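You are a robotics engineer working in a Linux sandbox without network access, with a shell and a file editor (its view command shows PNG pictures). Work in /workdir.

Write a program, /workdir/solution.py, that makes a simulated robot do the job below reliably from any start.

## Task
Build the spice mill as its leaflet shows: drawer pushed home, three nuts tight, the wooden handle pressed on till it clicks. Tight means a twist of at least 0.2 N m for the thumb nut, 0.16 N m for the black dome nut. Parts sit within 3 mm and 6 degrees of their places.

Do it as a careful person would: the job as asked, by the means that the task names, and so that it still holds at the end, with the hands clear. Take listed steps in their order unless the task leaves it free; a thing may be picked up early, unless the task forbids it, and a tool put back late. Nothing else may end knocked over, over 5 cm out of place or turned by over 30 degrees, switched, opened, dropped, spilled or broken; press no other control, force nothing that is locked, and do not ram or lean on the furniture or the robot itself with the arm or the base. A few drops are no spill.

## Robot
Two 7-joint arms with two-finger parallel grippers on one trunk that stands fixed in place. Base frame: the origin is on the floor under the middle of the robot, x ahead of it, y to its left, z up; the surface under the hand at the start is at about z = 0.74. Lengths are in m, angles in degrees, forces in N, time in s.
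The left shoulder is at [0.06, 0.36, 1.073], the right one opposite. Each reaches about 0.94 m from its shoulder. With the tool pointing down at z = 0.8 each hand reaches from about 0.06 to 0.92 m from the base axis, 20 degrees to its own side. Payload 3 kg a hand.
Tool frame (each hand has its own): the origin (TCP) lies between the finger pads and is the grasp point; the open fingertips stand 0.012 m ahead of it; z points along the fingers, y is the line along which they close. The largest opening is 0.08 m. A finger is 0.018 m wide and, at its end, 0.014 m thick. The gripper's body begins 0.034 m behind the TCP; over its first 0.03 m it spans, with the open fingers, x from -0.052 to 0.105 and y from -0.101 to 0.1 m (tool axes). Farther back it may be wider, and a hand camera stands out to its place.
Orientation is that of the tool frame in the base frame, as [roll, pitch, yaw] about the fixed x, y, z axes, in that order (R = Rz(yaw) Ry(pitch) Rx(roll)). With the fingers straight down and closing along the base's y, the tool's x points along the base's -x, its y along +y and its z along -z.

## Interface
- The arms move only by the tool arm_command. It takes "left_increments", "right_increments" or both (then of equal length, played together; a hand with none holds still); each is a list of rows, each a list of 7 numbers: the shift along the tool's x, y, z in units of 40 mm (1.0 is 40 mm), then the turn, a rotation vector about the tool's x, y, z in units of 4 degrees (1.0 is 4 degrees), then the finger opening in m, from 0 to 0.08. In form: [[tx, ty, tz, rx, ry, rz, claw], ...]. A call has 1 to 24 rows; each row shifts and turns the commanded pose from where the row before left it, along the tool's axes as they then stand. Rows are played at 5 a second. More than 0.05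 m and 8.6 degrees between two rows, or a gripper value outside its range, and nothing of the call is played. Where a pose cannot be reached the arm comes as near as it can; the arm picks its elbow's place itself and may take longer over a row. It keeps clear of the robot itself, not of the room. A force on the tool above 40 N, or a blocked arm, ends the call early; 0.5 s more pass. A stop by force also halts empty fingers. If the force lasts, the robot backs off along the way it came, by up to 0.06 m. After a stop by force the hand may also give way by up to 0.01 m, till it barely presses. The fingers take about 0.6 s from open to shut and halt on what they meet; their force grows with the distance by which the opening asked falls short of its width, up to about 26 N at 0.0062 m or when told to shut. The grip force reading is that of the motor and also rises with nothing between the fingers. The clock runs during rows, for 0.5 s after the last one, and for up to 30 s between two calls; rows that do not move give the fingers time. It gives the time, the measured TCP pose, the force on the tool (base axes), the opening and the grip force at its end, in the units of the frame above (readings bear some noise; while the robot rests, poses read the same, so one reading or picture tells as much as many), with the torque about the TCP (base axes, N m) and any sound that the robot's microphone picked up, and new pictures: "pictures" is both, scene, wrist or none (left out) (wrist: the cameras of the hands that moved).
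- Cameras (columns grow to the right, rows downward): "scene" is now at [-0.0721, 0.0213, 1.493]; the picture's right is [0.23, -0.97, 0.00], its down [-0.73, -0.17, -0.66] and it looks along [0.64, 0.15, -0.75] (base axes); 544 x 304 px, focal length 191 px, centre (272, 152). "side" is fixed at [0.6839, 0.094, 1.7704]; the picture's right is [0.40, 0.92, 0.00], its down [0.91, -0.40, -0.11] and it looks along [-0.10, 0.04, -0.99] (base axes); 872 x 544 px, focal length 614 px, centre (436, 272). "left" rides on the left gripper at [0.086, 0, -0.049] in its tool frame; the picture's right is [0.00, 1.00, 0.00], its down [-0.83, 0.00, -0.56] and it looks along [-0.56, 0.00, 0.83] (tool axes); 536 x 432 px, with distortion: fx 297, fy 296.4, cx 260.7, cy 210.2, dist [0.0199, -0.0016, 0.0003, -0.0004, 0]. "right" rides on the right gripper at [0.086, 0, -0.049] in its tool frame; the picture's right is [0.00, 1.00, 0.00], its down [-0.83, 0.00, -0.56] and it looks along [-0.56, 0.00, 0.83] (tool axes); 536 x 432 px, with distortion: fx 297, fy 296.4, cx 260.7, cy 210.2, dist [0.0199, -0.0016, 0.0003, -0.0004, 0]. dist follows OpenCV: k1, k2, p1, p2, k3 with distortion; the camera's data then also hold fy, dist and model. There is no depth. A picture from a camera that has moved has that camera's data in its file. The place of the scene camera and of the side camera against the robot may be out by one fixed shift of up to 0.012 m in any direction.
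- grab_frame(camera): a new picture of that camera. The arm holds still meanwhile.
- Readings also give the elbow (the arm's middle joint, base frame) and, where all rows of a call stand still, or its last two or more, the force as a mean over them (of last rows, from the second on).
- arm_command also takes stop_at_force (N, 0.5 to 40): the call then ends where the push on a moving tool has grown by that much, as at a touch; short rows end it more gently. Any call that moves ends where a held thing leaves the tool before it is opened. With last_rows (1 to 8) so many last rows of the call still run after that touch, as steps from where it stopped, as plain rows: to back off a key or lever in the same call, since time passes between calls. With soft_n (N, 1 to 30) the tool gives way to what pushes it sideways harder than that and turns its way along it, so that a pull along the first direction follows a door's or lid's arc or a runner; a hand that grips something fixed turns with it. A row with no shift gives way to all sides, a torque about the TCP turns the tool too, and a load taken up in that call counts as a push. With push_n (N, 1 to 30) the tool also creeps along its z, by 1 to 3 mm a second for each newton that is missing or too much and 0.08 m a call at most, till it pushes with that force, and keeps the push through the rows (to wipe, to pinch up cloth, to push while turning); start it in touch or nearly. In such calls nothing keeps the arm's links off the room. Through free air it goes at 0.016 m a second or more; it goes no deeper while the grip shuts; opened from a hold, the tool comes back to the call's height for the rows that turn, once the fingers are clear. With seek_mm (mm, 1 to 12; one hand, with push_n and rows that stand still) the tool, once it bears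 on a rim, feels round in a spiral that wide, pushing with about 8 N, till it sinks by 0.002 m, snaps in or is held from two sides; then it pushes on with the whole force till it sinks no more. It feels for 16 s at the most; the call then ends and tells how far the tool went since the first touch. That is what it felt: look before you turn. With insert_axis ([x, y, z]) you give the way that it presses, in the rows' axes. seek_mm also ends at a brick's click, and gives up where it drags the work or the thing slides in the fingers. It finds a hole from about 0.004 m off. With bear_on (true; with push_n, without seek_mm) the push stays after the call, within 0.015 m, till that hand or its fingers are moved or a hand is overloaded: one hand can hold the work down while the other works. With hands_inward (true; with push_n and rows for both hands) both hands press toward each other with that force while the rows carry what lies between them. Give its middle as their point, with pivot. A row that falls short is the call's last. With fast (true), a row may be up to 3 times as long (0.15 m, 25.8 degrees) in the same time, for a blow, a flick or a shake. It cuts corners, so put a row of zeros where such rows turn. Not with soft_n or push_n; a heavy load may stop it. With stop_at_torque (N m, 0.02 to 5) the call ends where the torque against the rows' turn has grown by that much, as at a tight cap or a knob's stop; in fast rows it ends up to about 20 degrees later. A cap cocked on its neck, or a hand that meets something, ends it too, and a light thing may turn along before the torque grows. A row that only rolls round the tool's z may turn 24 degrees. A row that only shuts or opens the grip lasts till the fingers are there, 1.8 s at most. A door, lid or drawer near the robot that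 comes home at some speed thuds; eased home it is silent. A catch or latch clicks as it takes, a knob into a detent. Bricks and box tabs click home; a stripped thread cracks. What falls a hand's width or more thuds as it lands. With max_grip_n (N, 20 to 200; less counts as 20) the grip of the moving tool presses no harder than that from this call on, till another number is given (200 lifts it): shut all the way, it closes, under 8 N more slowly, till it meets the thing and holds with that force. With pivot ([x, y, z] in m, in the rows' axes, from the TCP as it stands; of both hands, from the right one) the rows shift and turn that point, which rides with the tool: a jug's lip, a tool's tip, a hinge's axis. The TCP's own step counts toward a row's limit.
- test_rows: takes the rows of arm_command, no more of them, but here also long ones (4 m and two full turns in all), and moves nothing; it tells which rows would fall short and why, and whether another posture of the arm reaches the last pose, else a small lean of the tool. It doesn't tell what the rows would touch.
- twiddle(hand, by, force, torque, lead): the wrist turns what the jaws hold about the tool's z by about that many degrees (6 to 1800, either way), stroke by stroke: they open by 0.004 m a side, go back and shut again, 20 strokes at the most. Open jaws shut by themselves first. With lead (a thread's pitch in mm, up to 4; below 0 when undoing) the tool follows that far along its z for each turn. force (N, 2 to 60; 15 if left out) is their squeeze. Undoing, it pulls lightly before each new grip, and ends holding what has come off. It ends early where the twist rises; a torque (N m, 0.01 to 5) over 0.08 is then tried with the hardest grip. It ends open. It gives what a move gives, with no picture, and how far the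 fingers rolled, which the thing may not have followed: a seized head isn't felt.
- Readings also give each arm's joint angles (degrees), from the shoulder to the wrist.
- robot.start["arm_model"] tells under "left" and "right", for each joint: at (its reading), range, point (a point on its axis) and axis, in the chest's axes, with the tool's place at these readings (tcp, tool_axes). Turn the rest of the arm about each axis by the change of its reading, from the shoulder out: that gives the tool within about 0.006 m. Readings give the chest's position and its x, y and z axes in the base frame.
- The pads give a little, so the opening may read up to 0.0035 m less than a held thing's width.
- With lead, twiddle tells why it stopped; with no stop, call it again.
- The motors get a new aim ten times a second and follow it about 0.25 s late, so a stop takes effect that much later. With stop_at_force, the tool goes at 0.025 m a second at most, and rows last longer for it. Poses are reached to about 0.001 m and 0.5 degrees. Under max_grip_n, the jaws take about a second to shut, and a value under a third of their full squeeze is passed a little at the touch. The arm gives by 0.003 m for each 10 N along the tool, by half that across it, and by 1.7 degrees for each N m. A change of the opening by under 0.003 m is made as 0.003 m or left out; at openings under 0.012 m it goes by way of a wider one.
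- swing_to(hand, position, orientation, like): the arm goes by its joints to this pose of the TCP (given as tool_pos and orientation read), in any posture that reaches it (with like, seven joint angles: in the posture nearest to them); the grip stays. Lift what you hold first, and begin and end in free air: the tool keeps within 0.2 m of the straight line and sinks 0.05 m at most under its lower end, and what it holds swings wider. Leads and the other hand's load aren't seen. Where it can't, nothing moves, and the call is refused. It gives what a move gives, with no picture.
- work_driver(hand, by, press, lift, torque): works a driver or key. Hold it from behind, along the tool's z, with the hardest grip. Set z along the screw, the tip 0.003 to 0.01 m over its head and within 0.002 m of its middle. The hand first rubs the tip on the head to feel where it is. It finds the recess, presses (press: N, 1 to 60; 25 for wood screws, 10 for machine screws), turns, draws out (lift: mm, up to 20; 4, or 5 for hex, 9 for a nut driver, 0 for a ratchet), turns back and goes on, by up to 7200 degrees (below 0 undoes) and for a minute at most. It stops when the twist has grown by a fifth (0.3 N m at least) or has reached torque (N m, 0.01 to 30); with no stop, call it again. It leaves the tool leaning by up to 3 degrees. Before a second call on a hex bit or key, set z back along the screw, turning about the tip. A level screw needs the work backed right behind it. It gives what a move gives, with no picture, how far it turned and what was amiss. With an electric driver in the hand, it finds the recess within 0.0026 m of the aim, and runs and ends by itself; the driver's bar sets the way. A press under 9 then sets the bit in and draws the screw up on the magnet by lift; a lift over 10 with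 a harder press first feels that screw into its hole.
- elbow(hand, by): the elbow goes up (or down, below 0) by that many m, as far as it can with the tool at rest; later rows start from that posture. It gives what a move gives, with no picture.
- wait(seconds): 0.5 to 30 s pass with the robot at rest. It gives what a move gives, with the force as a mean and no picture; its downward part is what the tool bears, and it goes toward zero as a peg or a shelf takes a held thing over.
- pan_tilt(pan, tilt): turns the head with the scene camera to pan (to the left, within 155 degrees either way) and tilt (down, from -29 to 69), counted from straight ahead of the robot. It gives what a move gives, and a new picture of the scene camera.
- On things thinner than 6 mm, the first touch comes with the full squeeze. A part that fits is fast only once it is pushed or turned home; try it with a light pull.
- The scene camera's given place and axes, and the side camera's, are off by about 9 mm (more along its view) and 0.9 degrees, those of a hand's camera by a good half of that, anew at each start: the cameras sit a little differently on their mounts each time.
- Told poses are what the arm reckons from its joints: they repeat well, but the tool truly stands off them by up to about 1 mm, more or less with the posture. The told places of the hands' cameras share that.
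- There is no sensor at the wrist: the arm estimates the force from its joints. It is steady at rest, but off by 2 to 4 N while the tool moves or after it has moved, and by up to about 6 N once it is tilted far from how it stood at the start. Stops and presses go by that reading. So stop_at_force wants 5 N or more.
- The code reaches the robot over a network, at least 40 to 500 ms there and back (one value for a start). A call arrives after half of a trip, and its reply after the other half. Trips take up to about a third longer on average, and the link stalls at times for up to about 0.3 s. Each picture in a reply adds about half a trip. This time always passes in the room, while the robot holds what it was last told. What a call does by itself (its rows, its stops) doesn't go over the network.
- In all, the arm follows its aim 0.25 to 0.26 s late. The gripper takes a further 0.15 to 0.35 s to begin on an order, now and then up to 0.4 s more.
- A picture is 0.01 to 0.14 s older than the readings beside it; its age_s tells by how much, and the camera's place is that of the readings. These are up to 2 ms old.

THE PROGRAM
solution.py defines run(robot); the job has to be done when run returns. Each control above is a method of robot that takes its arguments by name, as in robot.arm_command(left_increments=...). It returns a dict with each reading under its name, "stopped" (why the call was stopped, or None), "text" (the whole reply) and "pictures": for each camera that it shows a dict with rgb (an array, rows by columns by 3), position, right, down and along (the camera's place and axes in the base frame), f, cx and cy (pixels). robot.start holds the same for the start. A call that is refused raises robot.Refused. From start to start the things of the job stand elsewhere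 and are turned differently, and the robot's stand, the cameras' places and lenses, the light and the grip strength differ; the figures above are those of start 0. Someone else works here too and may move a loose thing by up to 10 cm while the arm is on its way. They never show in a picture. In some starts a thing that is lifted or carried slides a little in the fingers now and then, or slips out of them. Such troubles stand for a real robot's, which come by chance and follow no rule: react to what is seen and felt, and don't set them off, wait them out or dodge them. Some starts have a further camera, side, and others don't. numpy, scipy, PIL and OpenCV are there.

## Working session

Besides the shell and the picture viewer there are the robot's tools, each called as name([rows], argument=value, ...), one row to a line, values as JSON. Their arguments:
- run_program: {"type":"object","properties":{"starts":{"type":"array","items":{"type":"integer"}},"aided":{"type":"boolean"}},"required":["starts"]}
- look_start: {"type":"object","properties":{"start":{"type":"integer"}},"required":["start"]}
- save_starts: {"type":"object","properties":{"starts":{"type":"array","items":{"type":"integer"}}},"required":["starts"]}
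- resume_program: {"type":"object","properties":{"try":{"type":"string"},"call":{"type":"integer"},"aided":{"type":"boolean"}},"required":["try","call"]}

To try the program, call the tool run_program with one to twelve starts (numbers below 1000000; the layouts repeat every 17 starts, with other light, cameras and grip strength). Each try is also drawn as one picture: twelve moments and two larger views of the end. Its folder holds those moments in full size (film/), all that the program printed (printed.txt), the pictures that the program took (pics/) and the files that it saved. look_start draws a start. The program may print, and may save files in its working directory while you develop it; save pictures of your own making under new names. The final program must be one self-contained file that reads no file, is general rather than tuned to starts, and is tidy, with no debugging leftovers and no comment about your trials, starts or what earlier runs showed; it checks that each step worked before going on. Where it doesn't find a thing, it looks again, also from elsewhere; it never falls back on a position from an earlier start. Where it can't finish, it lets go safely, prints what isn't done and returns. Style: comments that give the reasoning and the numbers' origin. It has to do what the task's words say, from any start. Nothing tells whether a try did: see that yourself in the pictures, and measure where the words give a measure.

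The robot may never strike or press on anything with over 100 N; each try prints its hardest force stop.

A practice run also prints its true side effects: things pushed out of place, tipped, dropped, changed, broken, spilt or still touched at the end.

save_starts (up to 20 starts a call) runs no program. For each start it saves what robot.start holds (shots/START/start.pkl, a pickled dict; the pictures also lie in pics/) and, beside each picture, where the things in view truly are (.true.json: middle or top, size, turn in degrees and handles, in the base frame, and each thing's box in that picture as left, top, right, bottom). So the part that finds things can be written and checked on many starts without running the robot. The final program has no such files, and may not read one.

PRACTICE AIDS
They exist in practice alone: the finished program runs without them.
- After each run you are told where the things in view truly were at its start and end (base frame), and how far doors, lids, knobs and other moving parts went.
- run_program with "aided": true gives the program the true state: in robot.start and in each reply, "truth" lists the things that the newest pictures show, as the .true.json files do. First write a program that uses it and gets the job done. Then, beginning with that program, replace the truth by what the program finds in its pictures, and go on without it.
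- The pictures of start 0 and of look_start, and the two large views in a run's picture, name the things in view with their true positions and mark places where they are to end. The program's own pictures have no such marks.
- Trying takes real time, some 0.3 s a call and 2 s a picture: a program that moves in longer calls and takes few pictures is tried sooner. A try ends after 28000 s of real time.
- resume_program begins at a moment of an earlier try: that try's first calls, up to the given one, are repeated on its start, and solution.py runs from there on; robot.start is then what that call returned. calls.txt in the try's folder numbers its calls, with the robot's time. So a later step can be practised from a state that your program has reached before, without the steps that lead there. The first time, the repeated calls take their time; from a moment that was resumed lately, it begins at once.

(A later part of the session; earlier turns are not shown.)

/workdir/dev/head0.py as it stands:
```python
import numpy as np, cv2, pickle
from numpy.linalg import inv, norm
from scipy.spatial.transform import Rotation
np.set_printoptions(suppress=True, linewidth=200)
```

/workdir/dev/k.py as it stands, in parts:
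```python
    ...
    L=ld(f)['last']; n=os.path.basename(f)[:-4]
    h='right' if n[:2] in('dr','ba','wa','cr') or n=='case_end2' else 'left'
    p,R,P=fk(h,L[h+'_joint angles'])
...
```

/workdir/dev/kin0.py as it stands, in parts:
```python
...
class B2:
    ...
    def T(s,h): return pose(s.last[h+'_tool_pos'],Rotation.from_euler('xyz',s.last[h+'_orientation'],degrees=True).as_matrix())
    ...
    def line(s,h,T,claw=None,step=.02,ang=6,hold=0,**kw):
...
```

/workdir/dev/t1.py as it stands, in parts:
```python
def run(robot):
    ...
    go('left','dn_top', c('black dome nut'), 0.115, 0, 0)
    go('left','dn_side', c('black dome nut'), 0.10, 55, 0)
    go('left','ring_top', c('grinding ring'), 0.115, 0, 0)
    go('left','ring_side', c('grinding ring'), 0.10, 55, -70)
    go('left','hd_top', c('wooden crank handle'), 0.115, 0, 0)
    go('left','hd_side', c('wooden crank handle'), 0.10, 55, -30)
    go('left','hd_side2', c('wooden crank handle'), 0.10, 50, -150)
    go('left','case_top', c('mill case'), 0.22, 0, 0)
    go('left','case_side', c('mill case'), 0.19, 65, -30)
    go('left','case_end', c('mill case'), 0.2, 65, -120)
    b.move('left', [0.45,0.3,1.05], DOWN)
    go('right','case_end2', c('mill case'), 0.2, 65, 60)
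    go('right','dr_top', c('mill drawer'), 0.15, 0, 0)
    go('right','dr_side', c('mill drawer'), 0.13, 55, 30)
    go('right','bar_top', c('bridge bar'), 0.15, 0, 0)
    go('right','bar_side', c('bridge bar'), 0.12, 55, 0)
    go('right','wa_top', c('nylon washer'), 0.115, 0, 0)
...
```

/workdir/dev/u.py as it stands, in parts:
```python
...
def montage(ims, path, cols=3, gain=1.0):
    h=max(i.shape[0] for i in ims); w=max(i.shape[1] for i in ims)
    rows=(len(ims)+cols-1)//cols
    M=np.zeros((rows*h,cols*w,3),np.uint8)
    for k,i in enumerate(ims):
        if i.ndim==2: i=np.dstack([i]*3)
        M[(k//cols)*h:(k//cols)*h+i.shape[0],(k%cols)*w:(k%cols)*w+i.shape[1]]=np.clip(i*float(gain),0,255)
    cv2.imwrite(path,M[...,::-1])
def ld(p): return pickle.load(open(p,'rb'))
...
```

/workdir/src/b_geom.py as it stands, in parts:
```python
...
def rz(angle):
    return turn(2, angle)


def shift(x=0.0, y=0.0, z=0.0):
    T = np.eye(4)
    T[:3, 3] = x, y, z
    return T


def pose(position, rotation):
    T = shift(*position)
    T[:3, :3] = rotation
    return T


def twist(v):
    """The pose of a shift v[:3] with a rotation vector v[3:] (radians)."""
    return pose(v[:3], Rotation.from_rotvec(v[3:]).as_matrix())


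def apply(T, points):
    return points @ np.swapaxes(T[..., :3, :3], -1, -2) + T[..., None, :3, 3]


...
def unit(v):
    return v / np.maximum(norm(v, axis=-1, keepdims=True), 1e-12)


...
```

run_program(starts=[4], aided=true)

```text
start 4: the program ran to its end; ended at 77 s after 38 calls; force stops 0; side effects: none; picture: runs/005_start4/film.png
truly, at the start (base frame, m): mill case middle [0.484, 0.02, 0.802], turned -120.0 degrees; mill drawer middle [0.44, -0.174, 0.758], turned -59.0 degrees; grinding ring middle [0.623, 0.046, 0.751], turned -143.0 degrees; mill spindle middle [0.445, 0.212, 0.792], turned -26.0 degrees; copper hopper middle [0.569, 0.223, 0.76], turned -116.0 degrees; bridge bar middle [0.616, -0.161, 0.758], turned -81.0 degrees; nylon washer middle [0.725, -0.115, 0.756], turned -81.0 degrees; steel collar middle [0.724, 0.455, 0.748], turned -14.0 degrees; red crank middle [0.784, -0.188, 0.751], turned -120.0 degrees; thumb nut middle [0.642, 0.329, 0.747], turned -89.0 degrees; thumb nut middle [0.75, 0.015, 0.747], turned -37.0 degrees; black dome nut middle [0.67, 0.402, 0.751], turned -59.0 degrees; wooden crank handle middle [0.702, 0.098, 0.753], turned 118.0 degrees; spindle holder middle [0.505, 0.35, 0.749], turned -90.0 degrees; brass post middle [0.5, -0.319, 0.787], turned -90.0 degrees; mill parts rest middle [0.67, -0.153, 0.747], turned -81.0 degrees
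truly, at the end (base frame, m): mill case middle [0.484, 0.02, 0.802], turned -120.0 degrees; mill drawer middle [0.44, -0.174, 0.758], turned -59.0 degrees; grinding ring middle [0.623, 0.046, 0.751], turned -143.0 degrees; mill spindle middle [0.445, 0.212, 0.792], turned -26.0 degrees; copper hopper middle [0.569, 0.223, 0.76], turned -116.0 degrees; bridge bar middle [0.616, -0.161, 0.758], turned -81.0 degrees; nylon washer middle [0.725, -0.115, 0.756], turned -81.0 degrees; steel collar middle [0.724, 0.455, 0.748], turned -14.0 degrees; red crank middle [0.784, -0.188, 0.751], turned -120.0 degrees; thumb nut middle [0.642, 0.329, 0.747], turned -89.0 degrees; thumb nut middle [0.75, 0.015, 0.747], turned -37.0 degrees; black dome nut middle [0.67, 0.402, 0.751], turned -59.0 degrees; wooden crank handle middle [0.702, 0.098, 0.753], turned 118.0 degrees; brass post middle [0.5, -0.319, 0.787], turned -90.0 degrees; brass post middle [0.5, -0.363, 0.787], turned -90.0 degrees; mill parts rest middle [0.67, -0.153, 0.747], turned -81.0 degrees
g left [  22.   -5.   -3.  150.  -11.   16. -161.] [-7. -0.  8.  0.  2.  0. -2.] [-0.2  0.2  0. ] 0.14 6.6 None
swing left [   7.  -25.   21.  169. -131.   21. -203.] [-1. -0.  1. -0.  0. -0.  0.] [-0.2  0.1 -0.3] 0.24 4.8 None
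line left [3.6, 7.2, 28.2, 166.1, -143.2, 49.3, -188.5] [0.6 0.5 0.1] 0.48 [1.5, 0.3, -0.5] [-0.08, 0.1, -0.19] 0.08 0.1 None
line left [0.9, -25.8, 29.0, 168.3, -132.5, 18.9, -199.4] [-0.5 -1.8 -0.6] 0.28 [1.9, -0.4, -1.9] [0.05, 0.14, -0.17] 0.08 0.0 None
swing left [ -4. -26.   8. 149.   4.  58.   1.] [-0. -0.  0.  0.  0. -0. -0.] [0.7 0.5 0.4] 0.17 5.9 None
swing right [17. 20. 10. 98.  7. 84. 25.] [ 1. -0. -1. -0.  0.  0.  0.] [ 0.5  0.2 -0.4] 0.18 1.9 None
swing right [ 31.  21.   0. 100.  -7.  71. -26.] [ 0.  0. -0. -0.  0.  0. -0.] [-0.2 -0.4 -0.5] 0.22 3.1 None
swing right [ 22.   6.   9. 131.   3.  46.  49.] [ 2.  0. -2. -0.  0.  0. -0.] [-0.4 -0.  -0.3] 0.2 3.6 None
swing right [ 42.  20.  -0. 116. -28.  63. -41.] [-2.  0.  2. -0. -1.  0.  0.] [-0.3 -0.4  0. ] 0.14 4.0 None
swing right [ 25.  16.   1. 122.  -0.  43.   1.] [ 1. -0. -1.  0.  0. -0.  0.] [ 0.2 -0.1 -0.2] 0.28 2.8 None
swing right [  13.    4.   19.  137.  -30.   28. -113.] [ 7. -0. -8.  0.  1. -1. -1.] [-0.3  0.5  0.2] 0.33 4.6 None
swing right [ 28. -10.   4. 141.   1.  49.  31.] [-4.  0.  4. -0.  1.  0. -0.] [-0.5  0.1 -0.3] 0.24 5.2 None
swing left [  1. -45.  32. 155.  75.  49. -83.] [ 2.  1. -1.  0. -1. -1.  0.] [-0.  -0.2  0.3] 0.23 3.1 None
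swing right [ 17. -10.  15. 141.   3.  49. -71.] [ 3.  0. -3. -0. -1.  0.  1.] [-0.1  0.1 -0.4] 0.1 4.2 None
grip 0.02 0.0201 0.1 [-1.7, 1.2, 0.9] None
swing right [ 22. -10.   9. 141.   2.  49.  10.] [-1.  0.  1. -0.  0. -0. -0.] [-0.3  0.2  0.1] 0.14 3.8 None
t: 76.2
left_tool_pos: [0.3816, 0.068, 1.1296]
left_orientation: [179.8, 45.7, 109.9]
left_contact_force: [0.0, 2.2, -1.7]
left_ft_torque: [-0.42, 0.0, -0.06]
left_gripper_width: 0.08
left_finger_force: 0.0
left_joint angles: [2.9, -44.1, 31.2, 155.0, 73.9, 47.8, -82.5]
left_elbow: [-0.1111, 0.326, 1.349]
right_tool_pos: [0.4502, -0.1197, 0.9999]
right_orientation: [-179.9, 0.0, -159.9]
right_contact_force: [-2.3, 0.1, 0.9]
right_ft_torque: [-0.08, -0.15, -0.17]
right_gripper_width: 0.0201
right_finger_force: 0.1
right_joint angles: [21.7, -10.0, 9.9, 141.1, 2.2, 48.7, 9.9]
right_elbow: [0.078, -0.3371, 1.3982]
chest position: [0.0001, -0.0001, 1.0732]
chest axes: [[1.0, 0.0, -0.0001], [0.0, 1.0, 0.0001], [0.0001, -0.0001, 1.0]]
head pan, tilt: [-0.4, 48.7]
```

```bash
cd /workdir/dev
python3 -c "
from u import *
def g(n,c=215,s=600):
    im=ld(f'../runs/005_start4/{n}.pkl')['pic']['rgb'][::-1,::-1]
    x=cv2.resize(im[217-c:217+c,275-c:275+c],(s,s),interpolation=cv2.INTER_CUBIC).copy(); cv2.putText(x,n,(5,20),0,.6,(255,255,255),1); return x
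montage([g('sp_low',130),g('grip_a',170),g('grip_b',170),g('grip_c',170),g('grip_d',170),g('cal_left0')],'../pics/a.png',3,1.2)
"
```

```text
(no output)
```

View /workdir/pics/a.png

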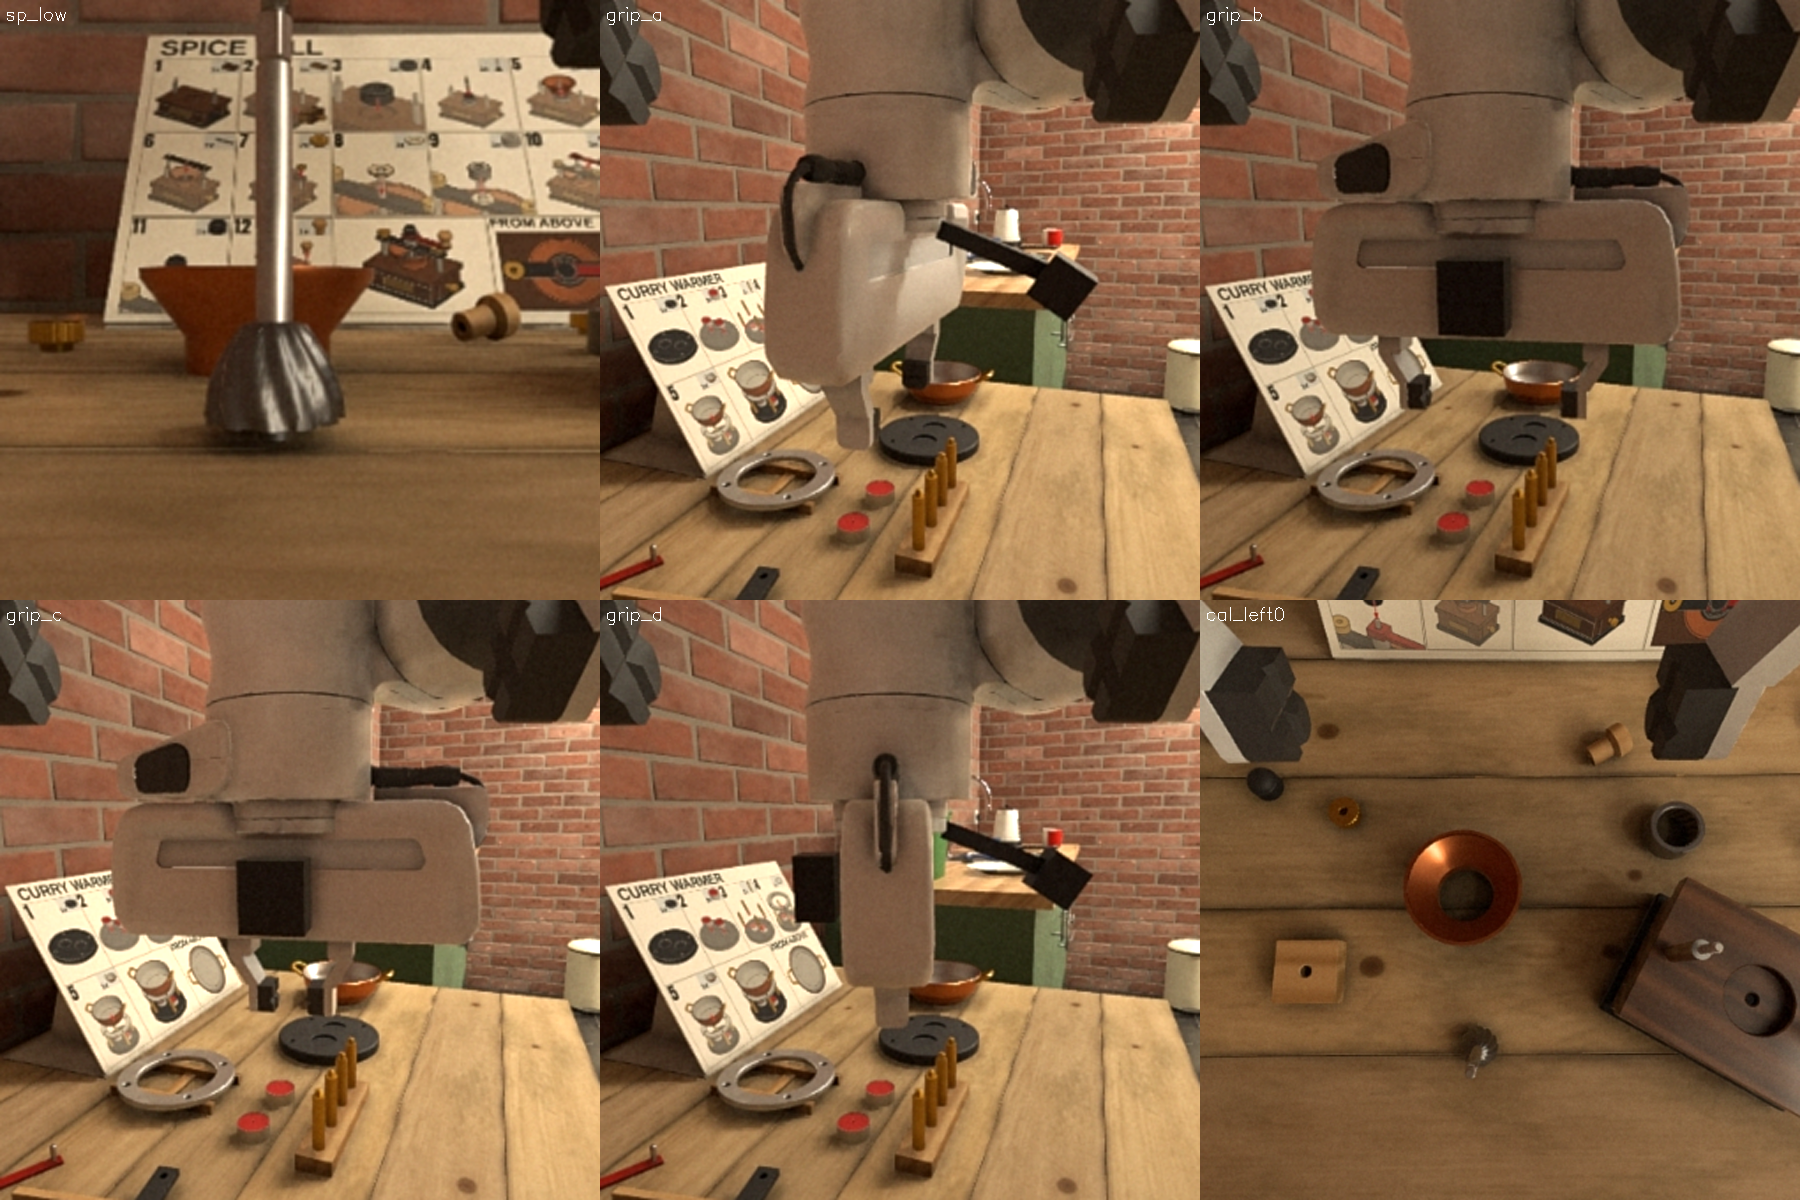

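```bash
cd /workdir/dev
cat > cal.py <<'E'
exec(open('head0.py').read()); exec(open('../src/b_geom.py').read())
from u import ld,montage
from scipy.optimize import least_squares
import time,sys
class View:
    def __init__(s,pic):
        s.rgb=pic['rgb']; R=np.c_[pic['right'],pic['down'],pic['along']]
        s.told=pose(pic['position'],Rotation.from_matrix(R).as_matrix()); s.T=s.told
        s.K=np.array([[pic['f'],0,pic['cx']],[0,pic.get('fy',pic['f']),pic['cy']],[0,0,1]]); s.dist=np.array(pic.get('dist',np.zeros(5)),float)
    def project(s,P,T=None):
        c=apply(inv(s.T if T is None else T),P); z=np.maximum(c[...,2],1e-3); x=c[...,0]/z; y=c[...,1]/z
        r=np.minimum(x*x+y*y,3); k1,k2,p1,p2,k3=s.dist; g=1+r*(k1+r*(k2+r*k3))
        return np.stack([s.K[0,0]*(x*g+2*p1*x*y+p2*(r+2*x*x))+s.K[0,2]+PO,s.K[1,1]*(y*g+p1*(r+2*y*y)+2*p2*x*y)+s.K[1,2]+PO],-1)
    def rays(s,uv):
        n=cv2.undistortPoints(np.reshape(uv-PO,(-1,1,2)).astype(float),s.K,s.dist)[:,0]; return np.c_[n,np.ones(len(n))]
PO=0
def onplane(T,rays,z):
    d=rays@T[:3,:3].T; return T[:3,3]+d*((z-T[2,3])/d[:,2])[:,None]
def ortho(v,z,res=.001):
    X,Y=np.meshgrid(np.arange(.25,.85,res),np.arange(-.4,.55,res),indexing='ij')
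    uv=v.project(np.stack([X,Y,X*0+z],-1)).astype(np.float32)
    g=np.log(v.rgb.astype(np.float32).sum(2)+20); m=np.ones(g.shape,np.float32); m[300:]=0
    g=cv2.remap(g,uv,None,cv2.INTER_LINEAR); m=cv2.remap(m,uv,None,cv2.INTER_NEAREST)
    g=cv2.GaussianBlur(g,(0,0),1)-cv2.GaussianBlur(g,(0,0),8)
    m=cv2.erode(m,np.ones((25,25)),borderValue=0)
    return (128+127*np.tanh(g/.08)).astype(np.uint8),m.astype(np.uint8)
def calib(V,rounds=3,verbose=True):
    x=np.zeros(7)
    for rnd in range(rounds):
        z=.74+x[6]
        O=[ortho(v,z) for v in V]; M=[]
        for i in range(len(V)):
            for j in range(i):
                m=O[i][1]&O[j][1]
                if m.sum()<2000: continue
                p=cv2.goodFeaturesToTrack(O[i][0],300,.005,10,mask=m,blockSize=15)
                kw=dict(winSize=(25,25),maxLevel=2 if rnd==0 else 0)
                q,st,_=cv2.calcOpticalFlowPyrLK(O[i][0],O[j][0],p,None,**kw)
                r,st2,_=cv2.calcOpticalFlowPyrLK(O[j][0],O[i][0],q,None,**kw)
                p,q,r=p[:,0],q[:,0],r[:,0]
                cc=np.array([cv2.matchTemplate(cv2.getRectSubPix(O[i][0],(25,25),tuple(a)),cv2.getRectSubPix(O[j][0],(25,25),tuple(b)),cv2.TM_CCOEFF_NORMED)[0,0] for a,b in zip(p,q)])
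                ok=(norm(p-r,axis=1)<.5)&(cc>.8)&(norm(p-q,axis=1)<20)
                w=lambda a:np.c_[.25+a[:,1]*.001,-.4+a[:,0]*.001,np.full(len(a),z)]
                if ok.sum()>3: M.append((i,j,V[i].rays(V[i].project(w(p[ok]))),V[j].rays(V[j].project(w(q[ok])))))
        def res(y):
            D=twist(y[:6]); E=y[7:].reshape(-1,6); T=[v.told@D@twist(e) for v,e in zip(V,E)]
            return np.r_[np.concatenate([(onplane(T[i],a,.74+y[6])-onplane(T[j],b,.74+y[6]))[:,:2].ravel() for i,j,a,b in M])/.0003,(E/[.0003,.0003,.0003,.0005,.0005,.0005]).ravel()*3]
        S=least_squares(res,np.r_[x,np.zeros(6*len(V))],loss='cauchy' if rnd else 'soft_l1',x_scale=.001)
        x=S.x[:7]
        for v,e in zip(V,S.x[7:].reshape(-1,6)): v.T=v.told@twist(x[:6])@twist(e)
        if verbose: print(np.round(x[:3]*1e3,2),np.round(np.degrees(x[3:6]),2),round(x[6]*1e3,2),len(S.fun)//2,round(np.median(np.abs(S.fun))*.3,3))
    if verbose: print(np.round(S.x[7:].reshape(-1,6)*[1e3,1e3,1e3,57,57,57],2))
    return x,O
if __name__=='__main__':
  for PO in (0,-.5):
    for h in('left','right'):
        V=[View(ld(f'../runs/005_start4/cal_{h}{i}.pkl')['pic']) for i in range(6)]
        t=time.time(); x,O=calib(V); print(h,PO,time.time()-t)
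  montage([o[0]*o[1] for o in O[:4]],'../pics/a.png',2)
E
python3 cal.py
```

```text
[ -1.13  14.35 151.53] [ 14.03   2.28 -30.91] 143.95 1547 0.006Traceback (most recent call last):
  File "/workdir/dev/cal.py", line 58, in <module>
    t=time.time(); x,O=calib(V); print(h,PO,time.time()-t)
                       ~~~~~^^^
  File "/workdir/dev/cal.py", line 48, in calib
    S=least_squares(res,np.r_[x,np.zeros(6*len(V))],loss='cauchy' if rnd else 'soft_l1',x_scale=.001)
    return func(*args, **kwargs)
    vector_fun = VectorFunction(
        fun_wrapped,
    ...<6 lines>...
        workers=workers
    )
    self._update_fun()
    ~~~~~~~~~~~~~~~~^^
    self.f = self.fun_wrapped(xp_copy(self.x))
             ~~~~~~~~~~~~~~~~^^^^^^^^^^^^^^^^^
    return np.atleast_1d(self.fun(x))
                         ~~~~~~~~^^^
    return self.f(x, *self.args, **self.kwargs)
           ~~~~~~^^^^^^^^^^^^^^^^^^^^^^^^^^^^^^
  File "/workdir/dev/cal.py", line 47, in res
    return np.r_[np.concatenate([(onplane(T[i],a,.74+y[6])-onplane(T[j],b,.74+y[6]))[:,:2].ravel() for i,j,a,b in M])/.0003,(E/[.0003,.0003,.0003,.0005,.0005,.0005]).ravel()*3]
                 ~~~~~~~~~~~~~~^^^^^^^^^^^^^^^^^^^^^^^^^^^^^^^^^^^^^^^^^^^^^^^^^^^^^^^^^^^^^^^^^^^^^^^^^^^^^^^^^^^^^^
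ValueError: need at least one array to concatenate
```

```bash
cd /workdir/dev; python3 - <<'E'
s=open('cal.py').read()
old=s[s.index("            return np.r_[np.concatenate([(onplane"):s.index("        S=least_squares")]
new='''            o=[]
            for i,j,a,b in M:
                c=apply(inv(T[j]),onplane(T[i],a,.74+y[6])); o.append(((c[:,:2]/c[:,2:]-b[:,:2])*297).ravel())
            e=np.concatenate(o)/.3; e=e/(1+e*e/sc**2)**(.25 if rnd==0 else .45)
            return np.r_[e,(E/[.0003,.0003,.0003,.0005,.0005,.0005]).ravel()*3,y[:7]/.01]
        sc=3 if rnd==0 else 2
'''
s=s.replace(old,new).replace(",loss='cauchy' if rnd else 'soft_l1'","")
open('cal.py','w').write(s)
E
python3 cal.py
```

```text
[-5.54 -0.71  1.17] [-0.03  0.21  0.24] -0.05 1550 0.319
[-5.38 -0.37  0.87] [0.02 0.17 0.34] -0.15 1695 0.277
[-5.36 -0.32  0.83] [0.03 0.17 0.33] -0.15 1669 0.281
[[-0.02  0.04  0.12 -0.    0.   -0.02]
 [ 0.04 -0.12  0.03  0.01  0.   -0.  ]
 [-0.02  0.09 -0.05 -0.    0.01 -0.01]
 [-0.09 -0.02  0.05  0.   -0.    0.01]
 [ 0.    0.03 -0.08 -0.   -0.01  0.  ]
 [ 0.08 -0.01 -0.07  0.    0.    0.01]]
left 0 3.3495311737060547
[-2.88  2.4  -0.14] [ 0.44 -0.08  0.18] 1.8 1856 0.383
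[-2.91  1.87  0.62] [ 0.38 -0.04  0.  ] 0.59 1972 0.291
[-2.82  1.78  0.66] [ 0.37 -0.05 -0.02] 0.54 1925 0.283
[[ 0.01  0.03 -0.14 -0.    0.   -0.  ]
 [ 0.02 -0.05 -0.04  0.   -0.   -0.01]
 [ 0.    0.22 -0.01 -0.01  0.   -0.  ]
 [ 0.04 -0.02  0.16 -0.    0.01 -0.01]
 [ 0.05 -0.11 -0.1   0.   -0.    0.01]
 [-0.13 -0.07  0.13  0.   -0.01  0.  ]]
right 0 3.315406084060669
[-5.77 -0.84  1.24] [0.04 0.16 0.26] -0.25 1537 0.319
[-5.66 -0.6   0.95] [0.08 0.14 0.34] -0.34 1680 0.28
[-5.66 -0.57  0.85] [0.08 0.13 0.36] -0.28 1694 0.278
[[-0.06  0.02  0.1   0.    0.   -0.02]
 [ 0.06 -0.15  0.07  0.01  0.    0.01]
 [-0.01  0.06 -0.03 -0.    0.   -0.01]
 [-0.07  0.02  0.01 -0.   -0.    0.  ]
 [ 0.01  0.05 -0.07 -0.   -0.01  0.  ]
 [ 0.06  0.   -0.08 -0.    0.    0.01]]
left -0.5 3.572432518005371
[-3.49  1.73  0.31] [ 0.43 -0.05  0.12] 1.31 1838 0.372
[-3.36  1.62  0.76] [ 0.43 -0.04 -0.05] 0.36 1944 0.283
[-3.31  1.57  0.78] [ 0.42 -0.05 -0.03] 0.41 1926 0.278
[[-0.05  0.02 -0.13 -0.   -0.   -0.  ]
 [-0.03 -0.04 -0.03  0.   -0.    0.  ]
 [ 0.01  0.2  -0.01 -0.01  0.01 -0.  ]
 [ 0.09  0.01  0.1  -0.    0.01 -0.01]
 [ 0.11 -0.09 -0.07  0.01 -0.    0.01]
 [-0.12 -0.1   0.14  0.   -0.01  0.  ]]
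right -0.5 3.3025596141815186
```

View /workdir/pics/a.png

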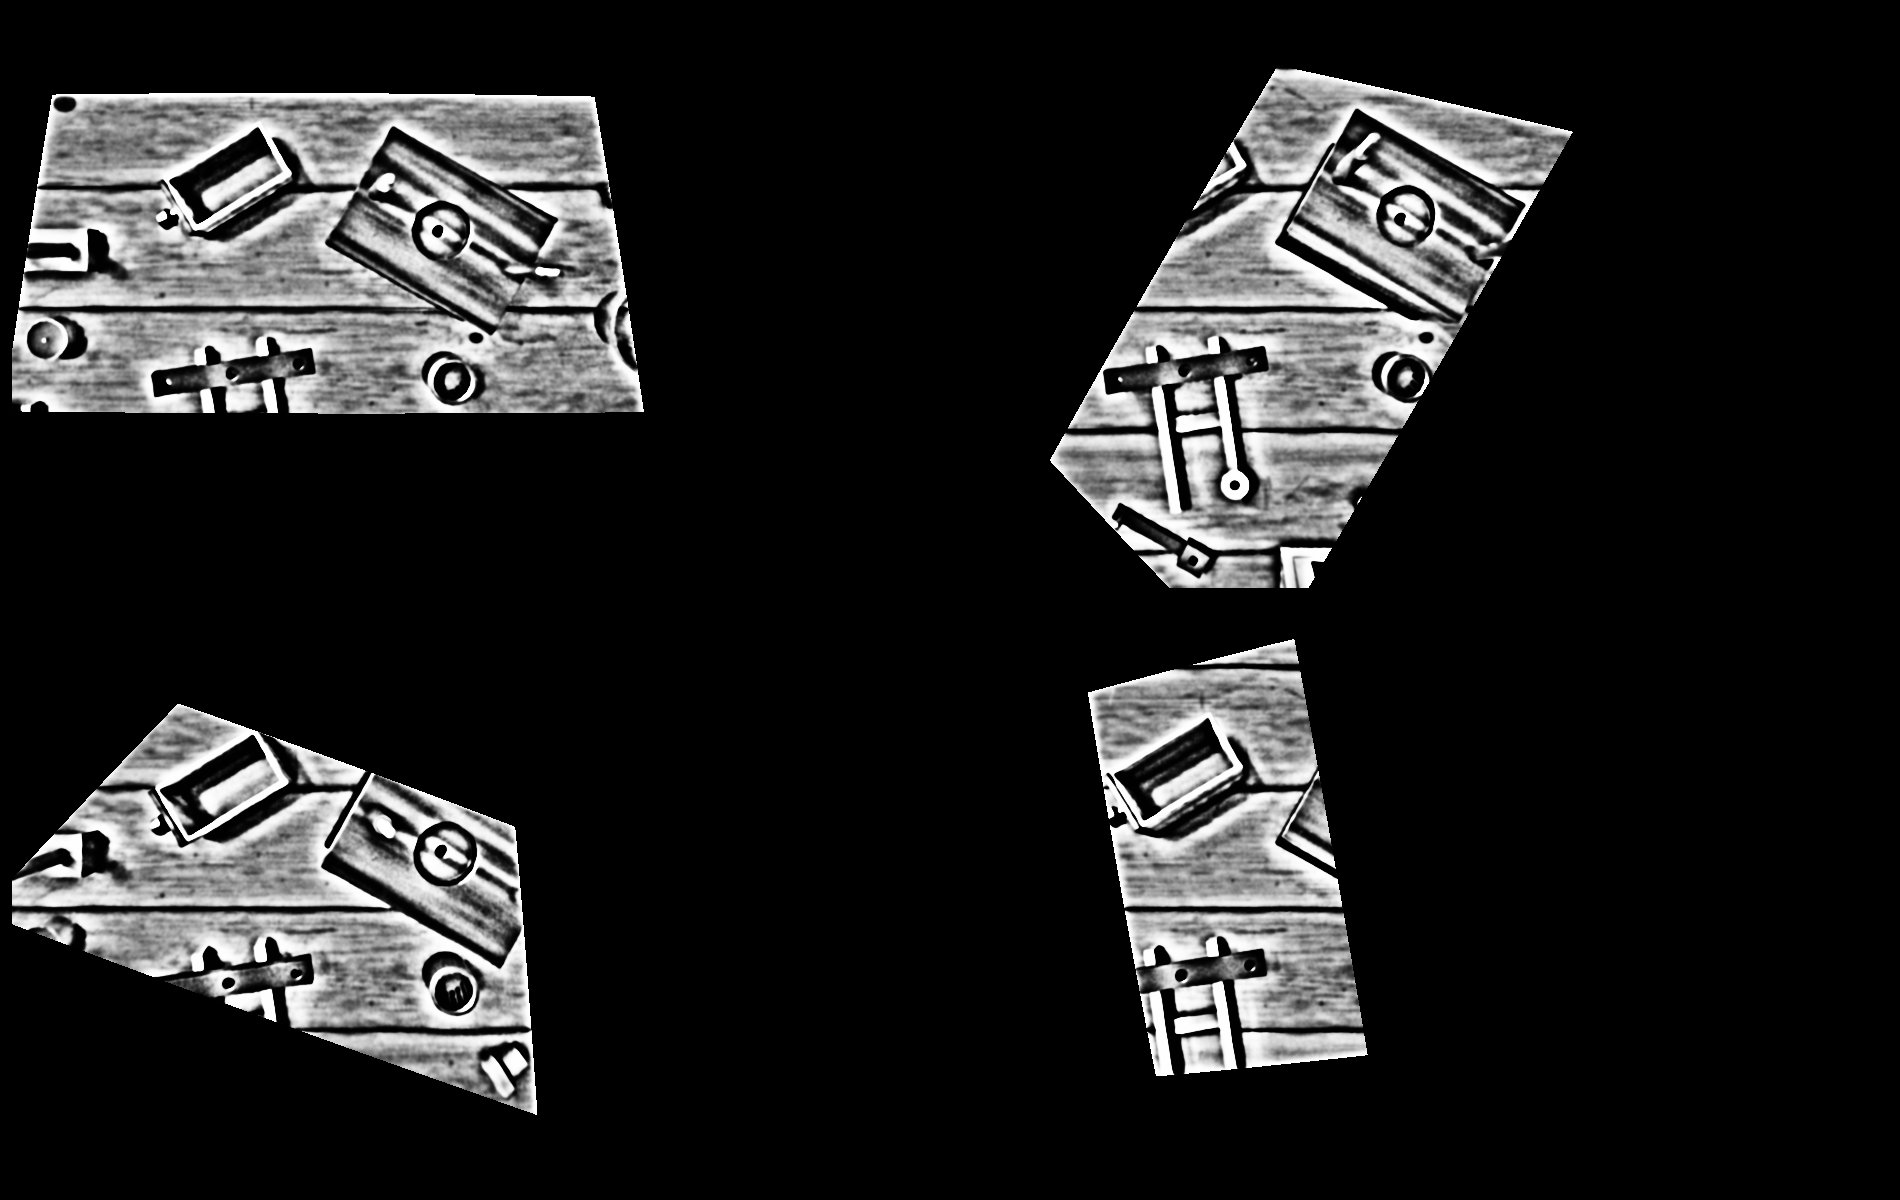

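```bash
cd /workdir/dev
cat > m0.py <<'E'
from cal import *
MOUNT={'left':[-5.36,-0.32,0.83,0.03,0.17,0.33],'right':[-2.82,1.78,0.66,0.37,-0.05,-0.02]}
def V4(n,run='004'):
    h='right' if n[:2] in('dr','ba','wa','cr') or n=='case_end2' or 'right' in n else 'left'
    v=View(ld(f'../runs/{run}_start4/{n}.pkl')['pic']); m=np.array(MOUNT[h]); v.T=v.told@twist(np.r_[m[:3]/1e3,np.radians(m[3:])]); return v
def slab(v,o,ex,ey,xr,yr,S,step=10,gain=1.5):
    X,Y=np.meshgrid(np.arange(xr[0],xr[1],1/S),np.arange(yr[1],yr[0],-1/S))
    uv=v.project(np.array(o)+(X[...,None]*np.array(ex)+Y[...,None]*np.array(ey))/1e3).astype(np.float32)
    im=np.clip(cv2.remap(v.rgb,uv,None,cv2.INTER_CUBIC)*gain,0,255).astype(np.uint8); ov=im.copy()
    for x in range(-200,200,step):
        u=int(round((x-xr[0])*S)); cv2.line(ov,(u,0),(u,9999),(0,255,255),1); cv2.putText(im,str(x),(u+1,im.shape[0]-3),0,.35,(255,255,255))
        w=int(round((yr[1]-x)*S)); cv2.line(ov,(0,w),(9999,w),(0,255,255),1); cv2.putText(im,str(x),(1,w-1),0,.35,(255,255,255))
    return cv2.addWeighted(im,.75,ov,.25,0)
def prof(v,o,*a,**k):
    d=np.array(o)-v.T[:3,3]; ex=unit(np.array([d[1],-d[0],0])); return slab(v,o,ex,[0,0,1],*a,**k)
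if __name__=='__main__':
    C=shift(.484,.02,.74)@rz(-120); ex,ey,ez=C[:3,:3].T; o=C[:3,3]
    montage([prof(V4('sp_side'),[.445,.212,.74],(-25,25),(-3,110),7,5),
     prof(V4('sp_low','005'),[.569,.223,.74],(-50,50),(-5,50),7,5),
     slab(V4('case_side'),o,ex,ez,(-85,85),(40,130),4.5),
     slab(V4('case_end2'),o+ex*.078,ey,ez,(-65,65),(-5,80),6),],'../pics/a.png',2)
E
python3 m0.py
```

```text
(no output)
```

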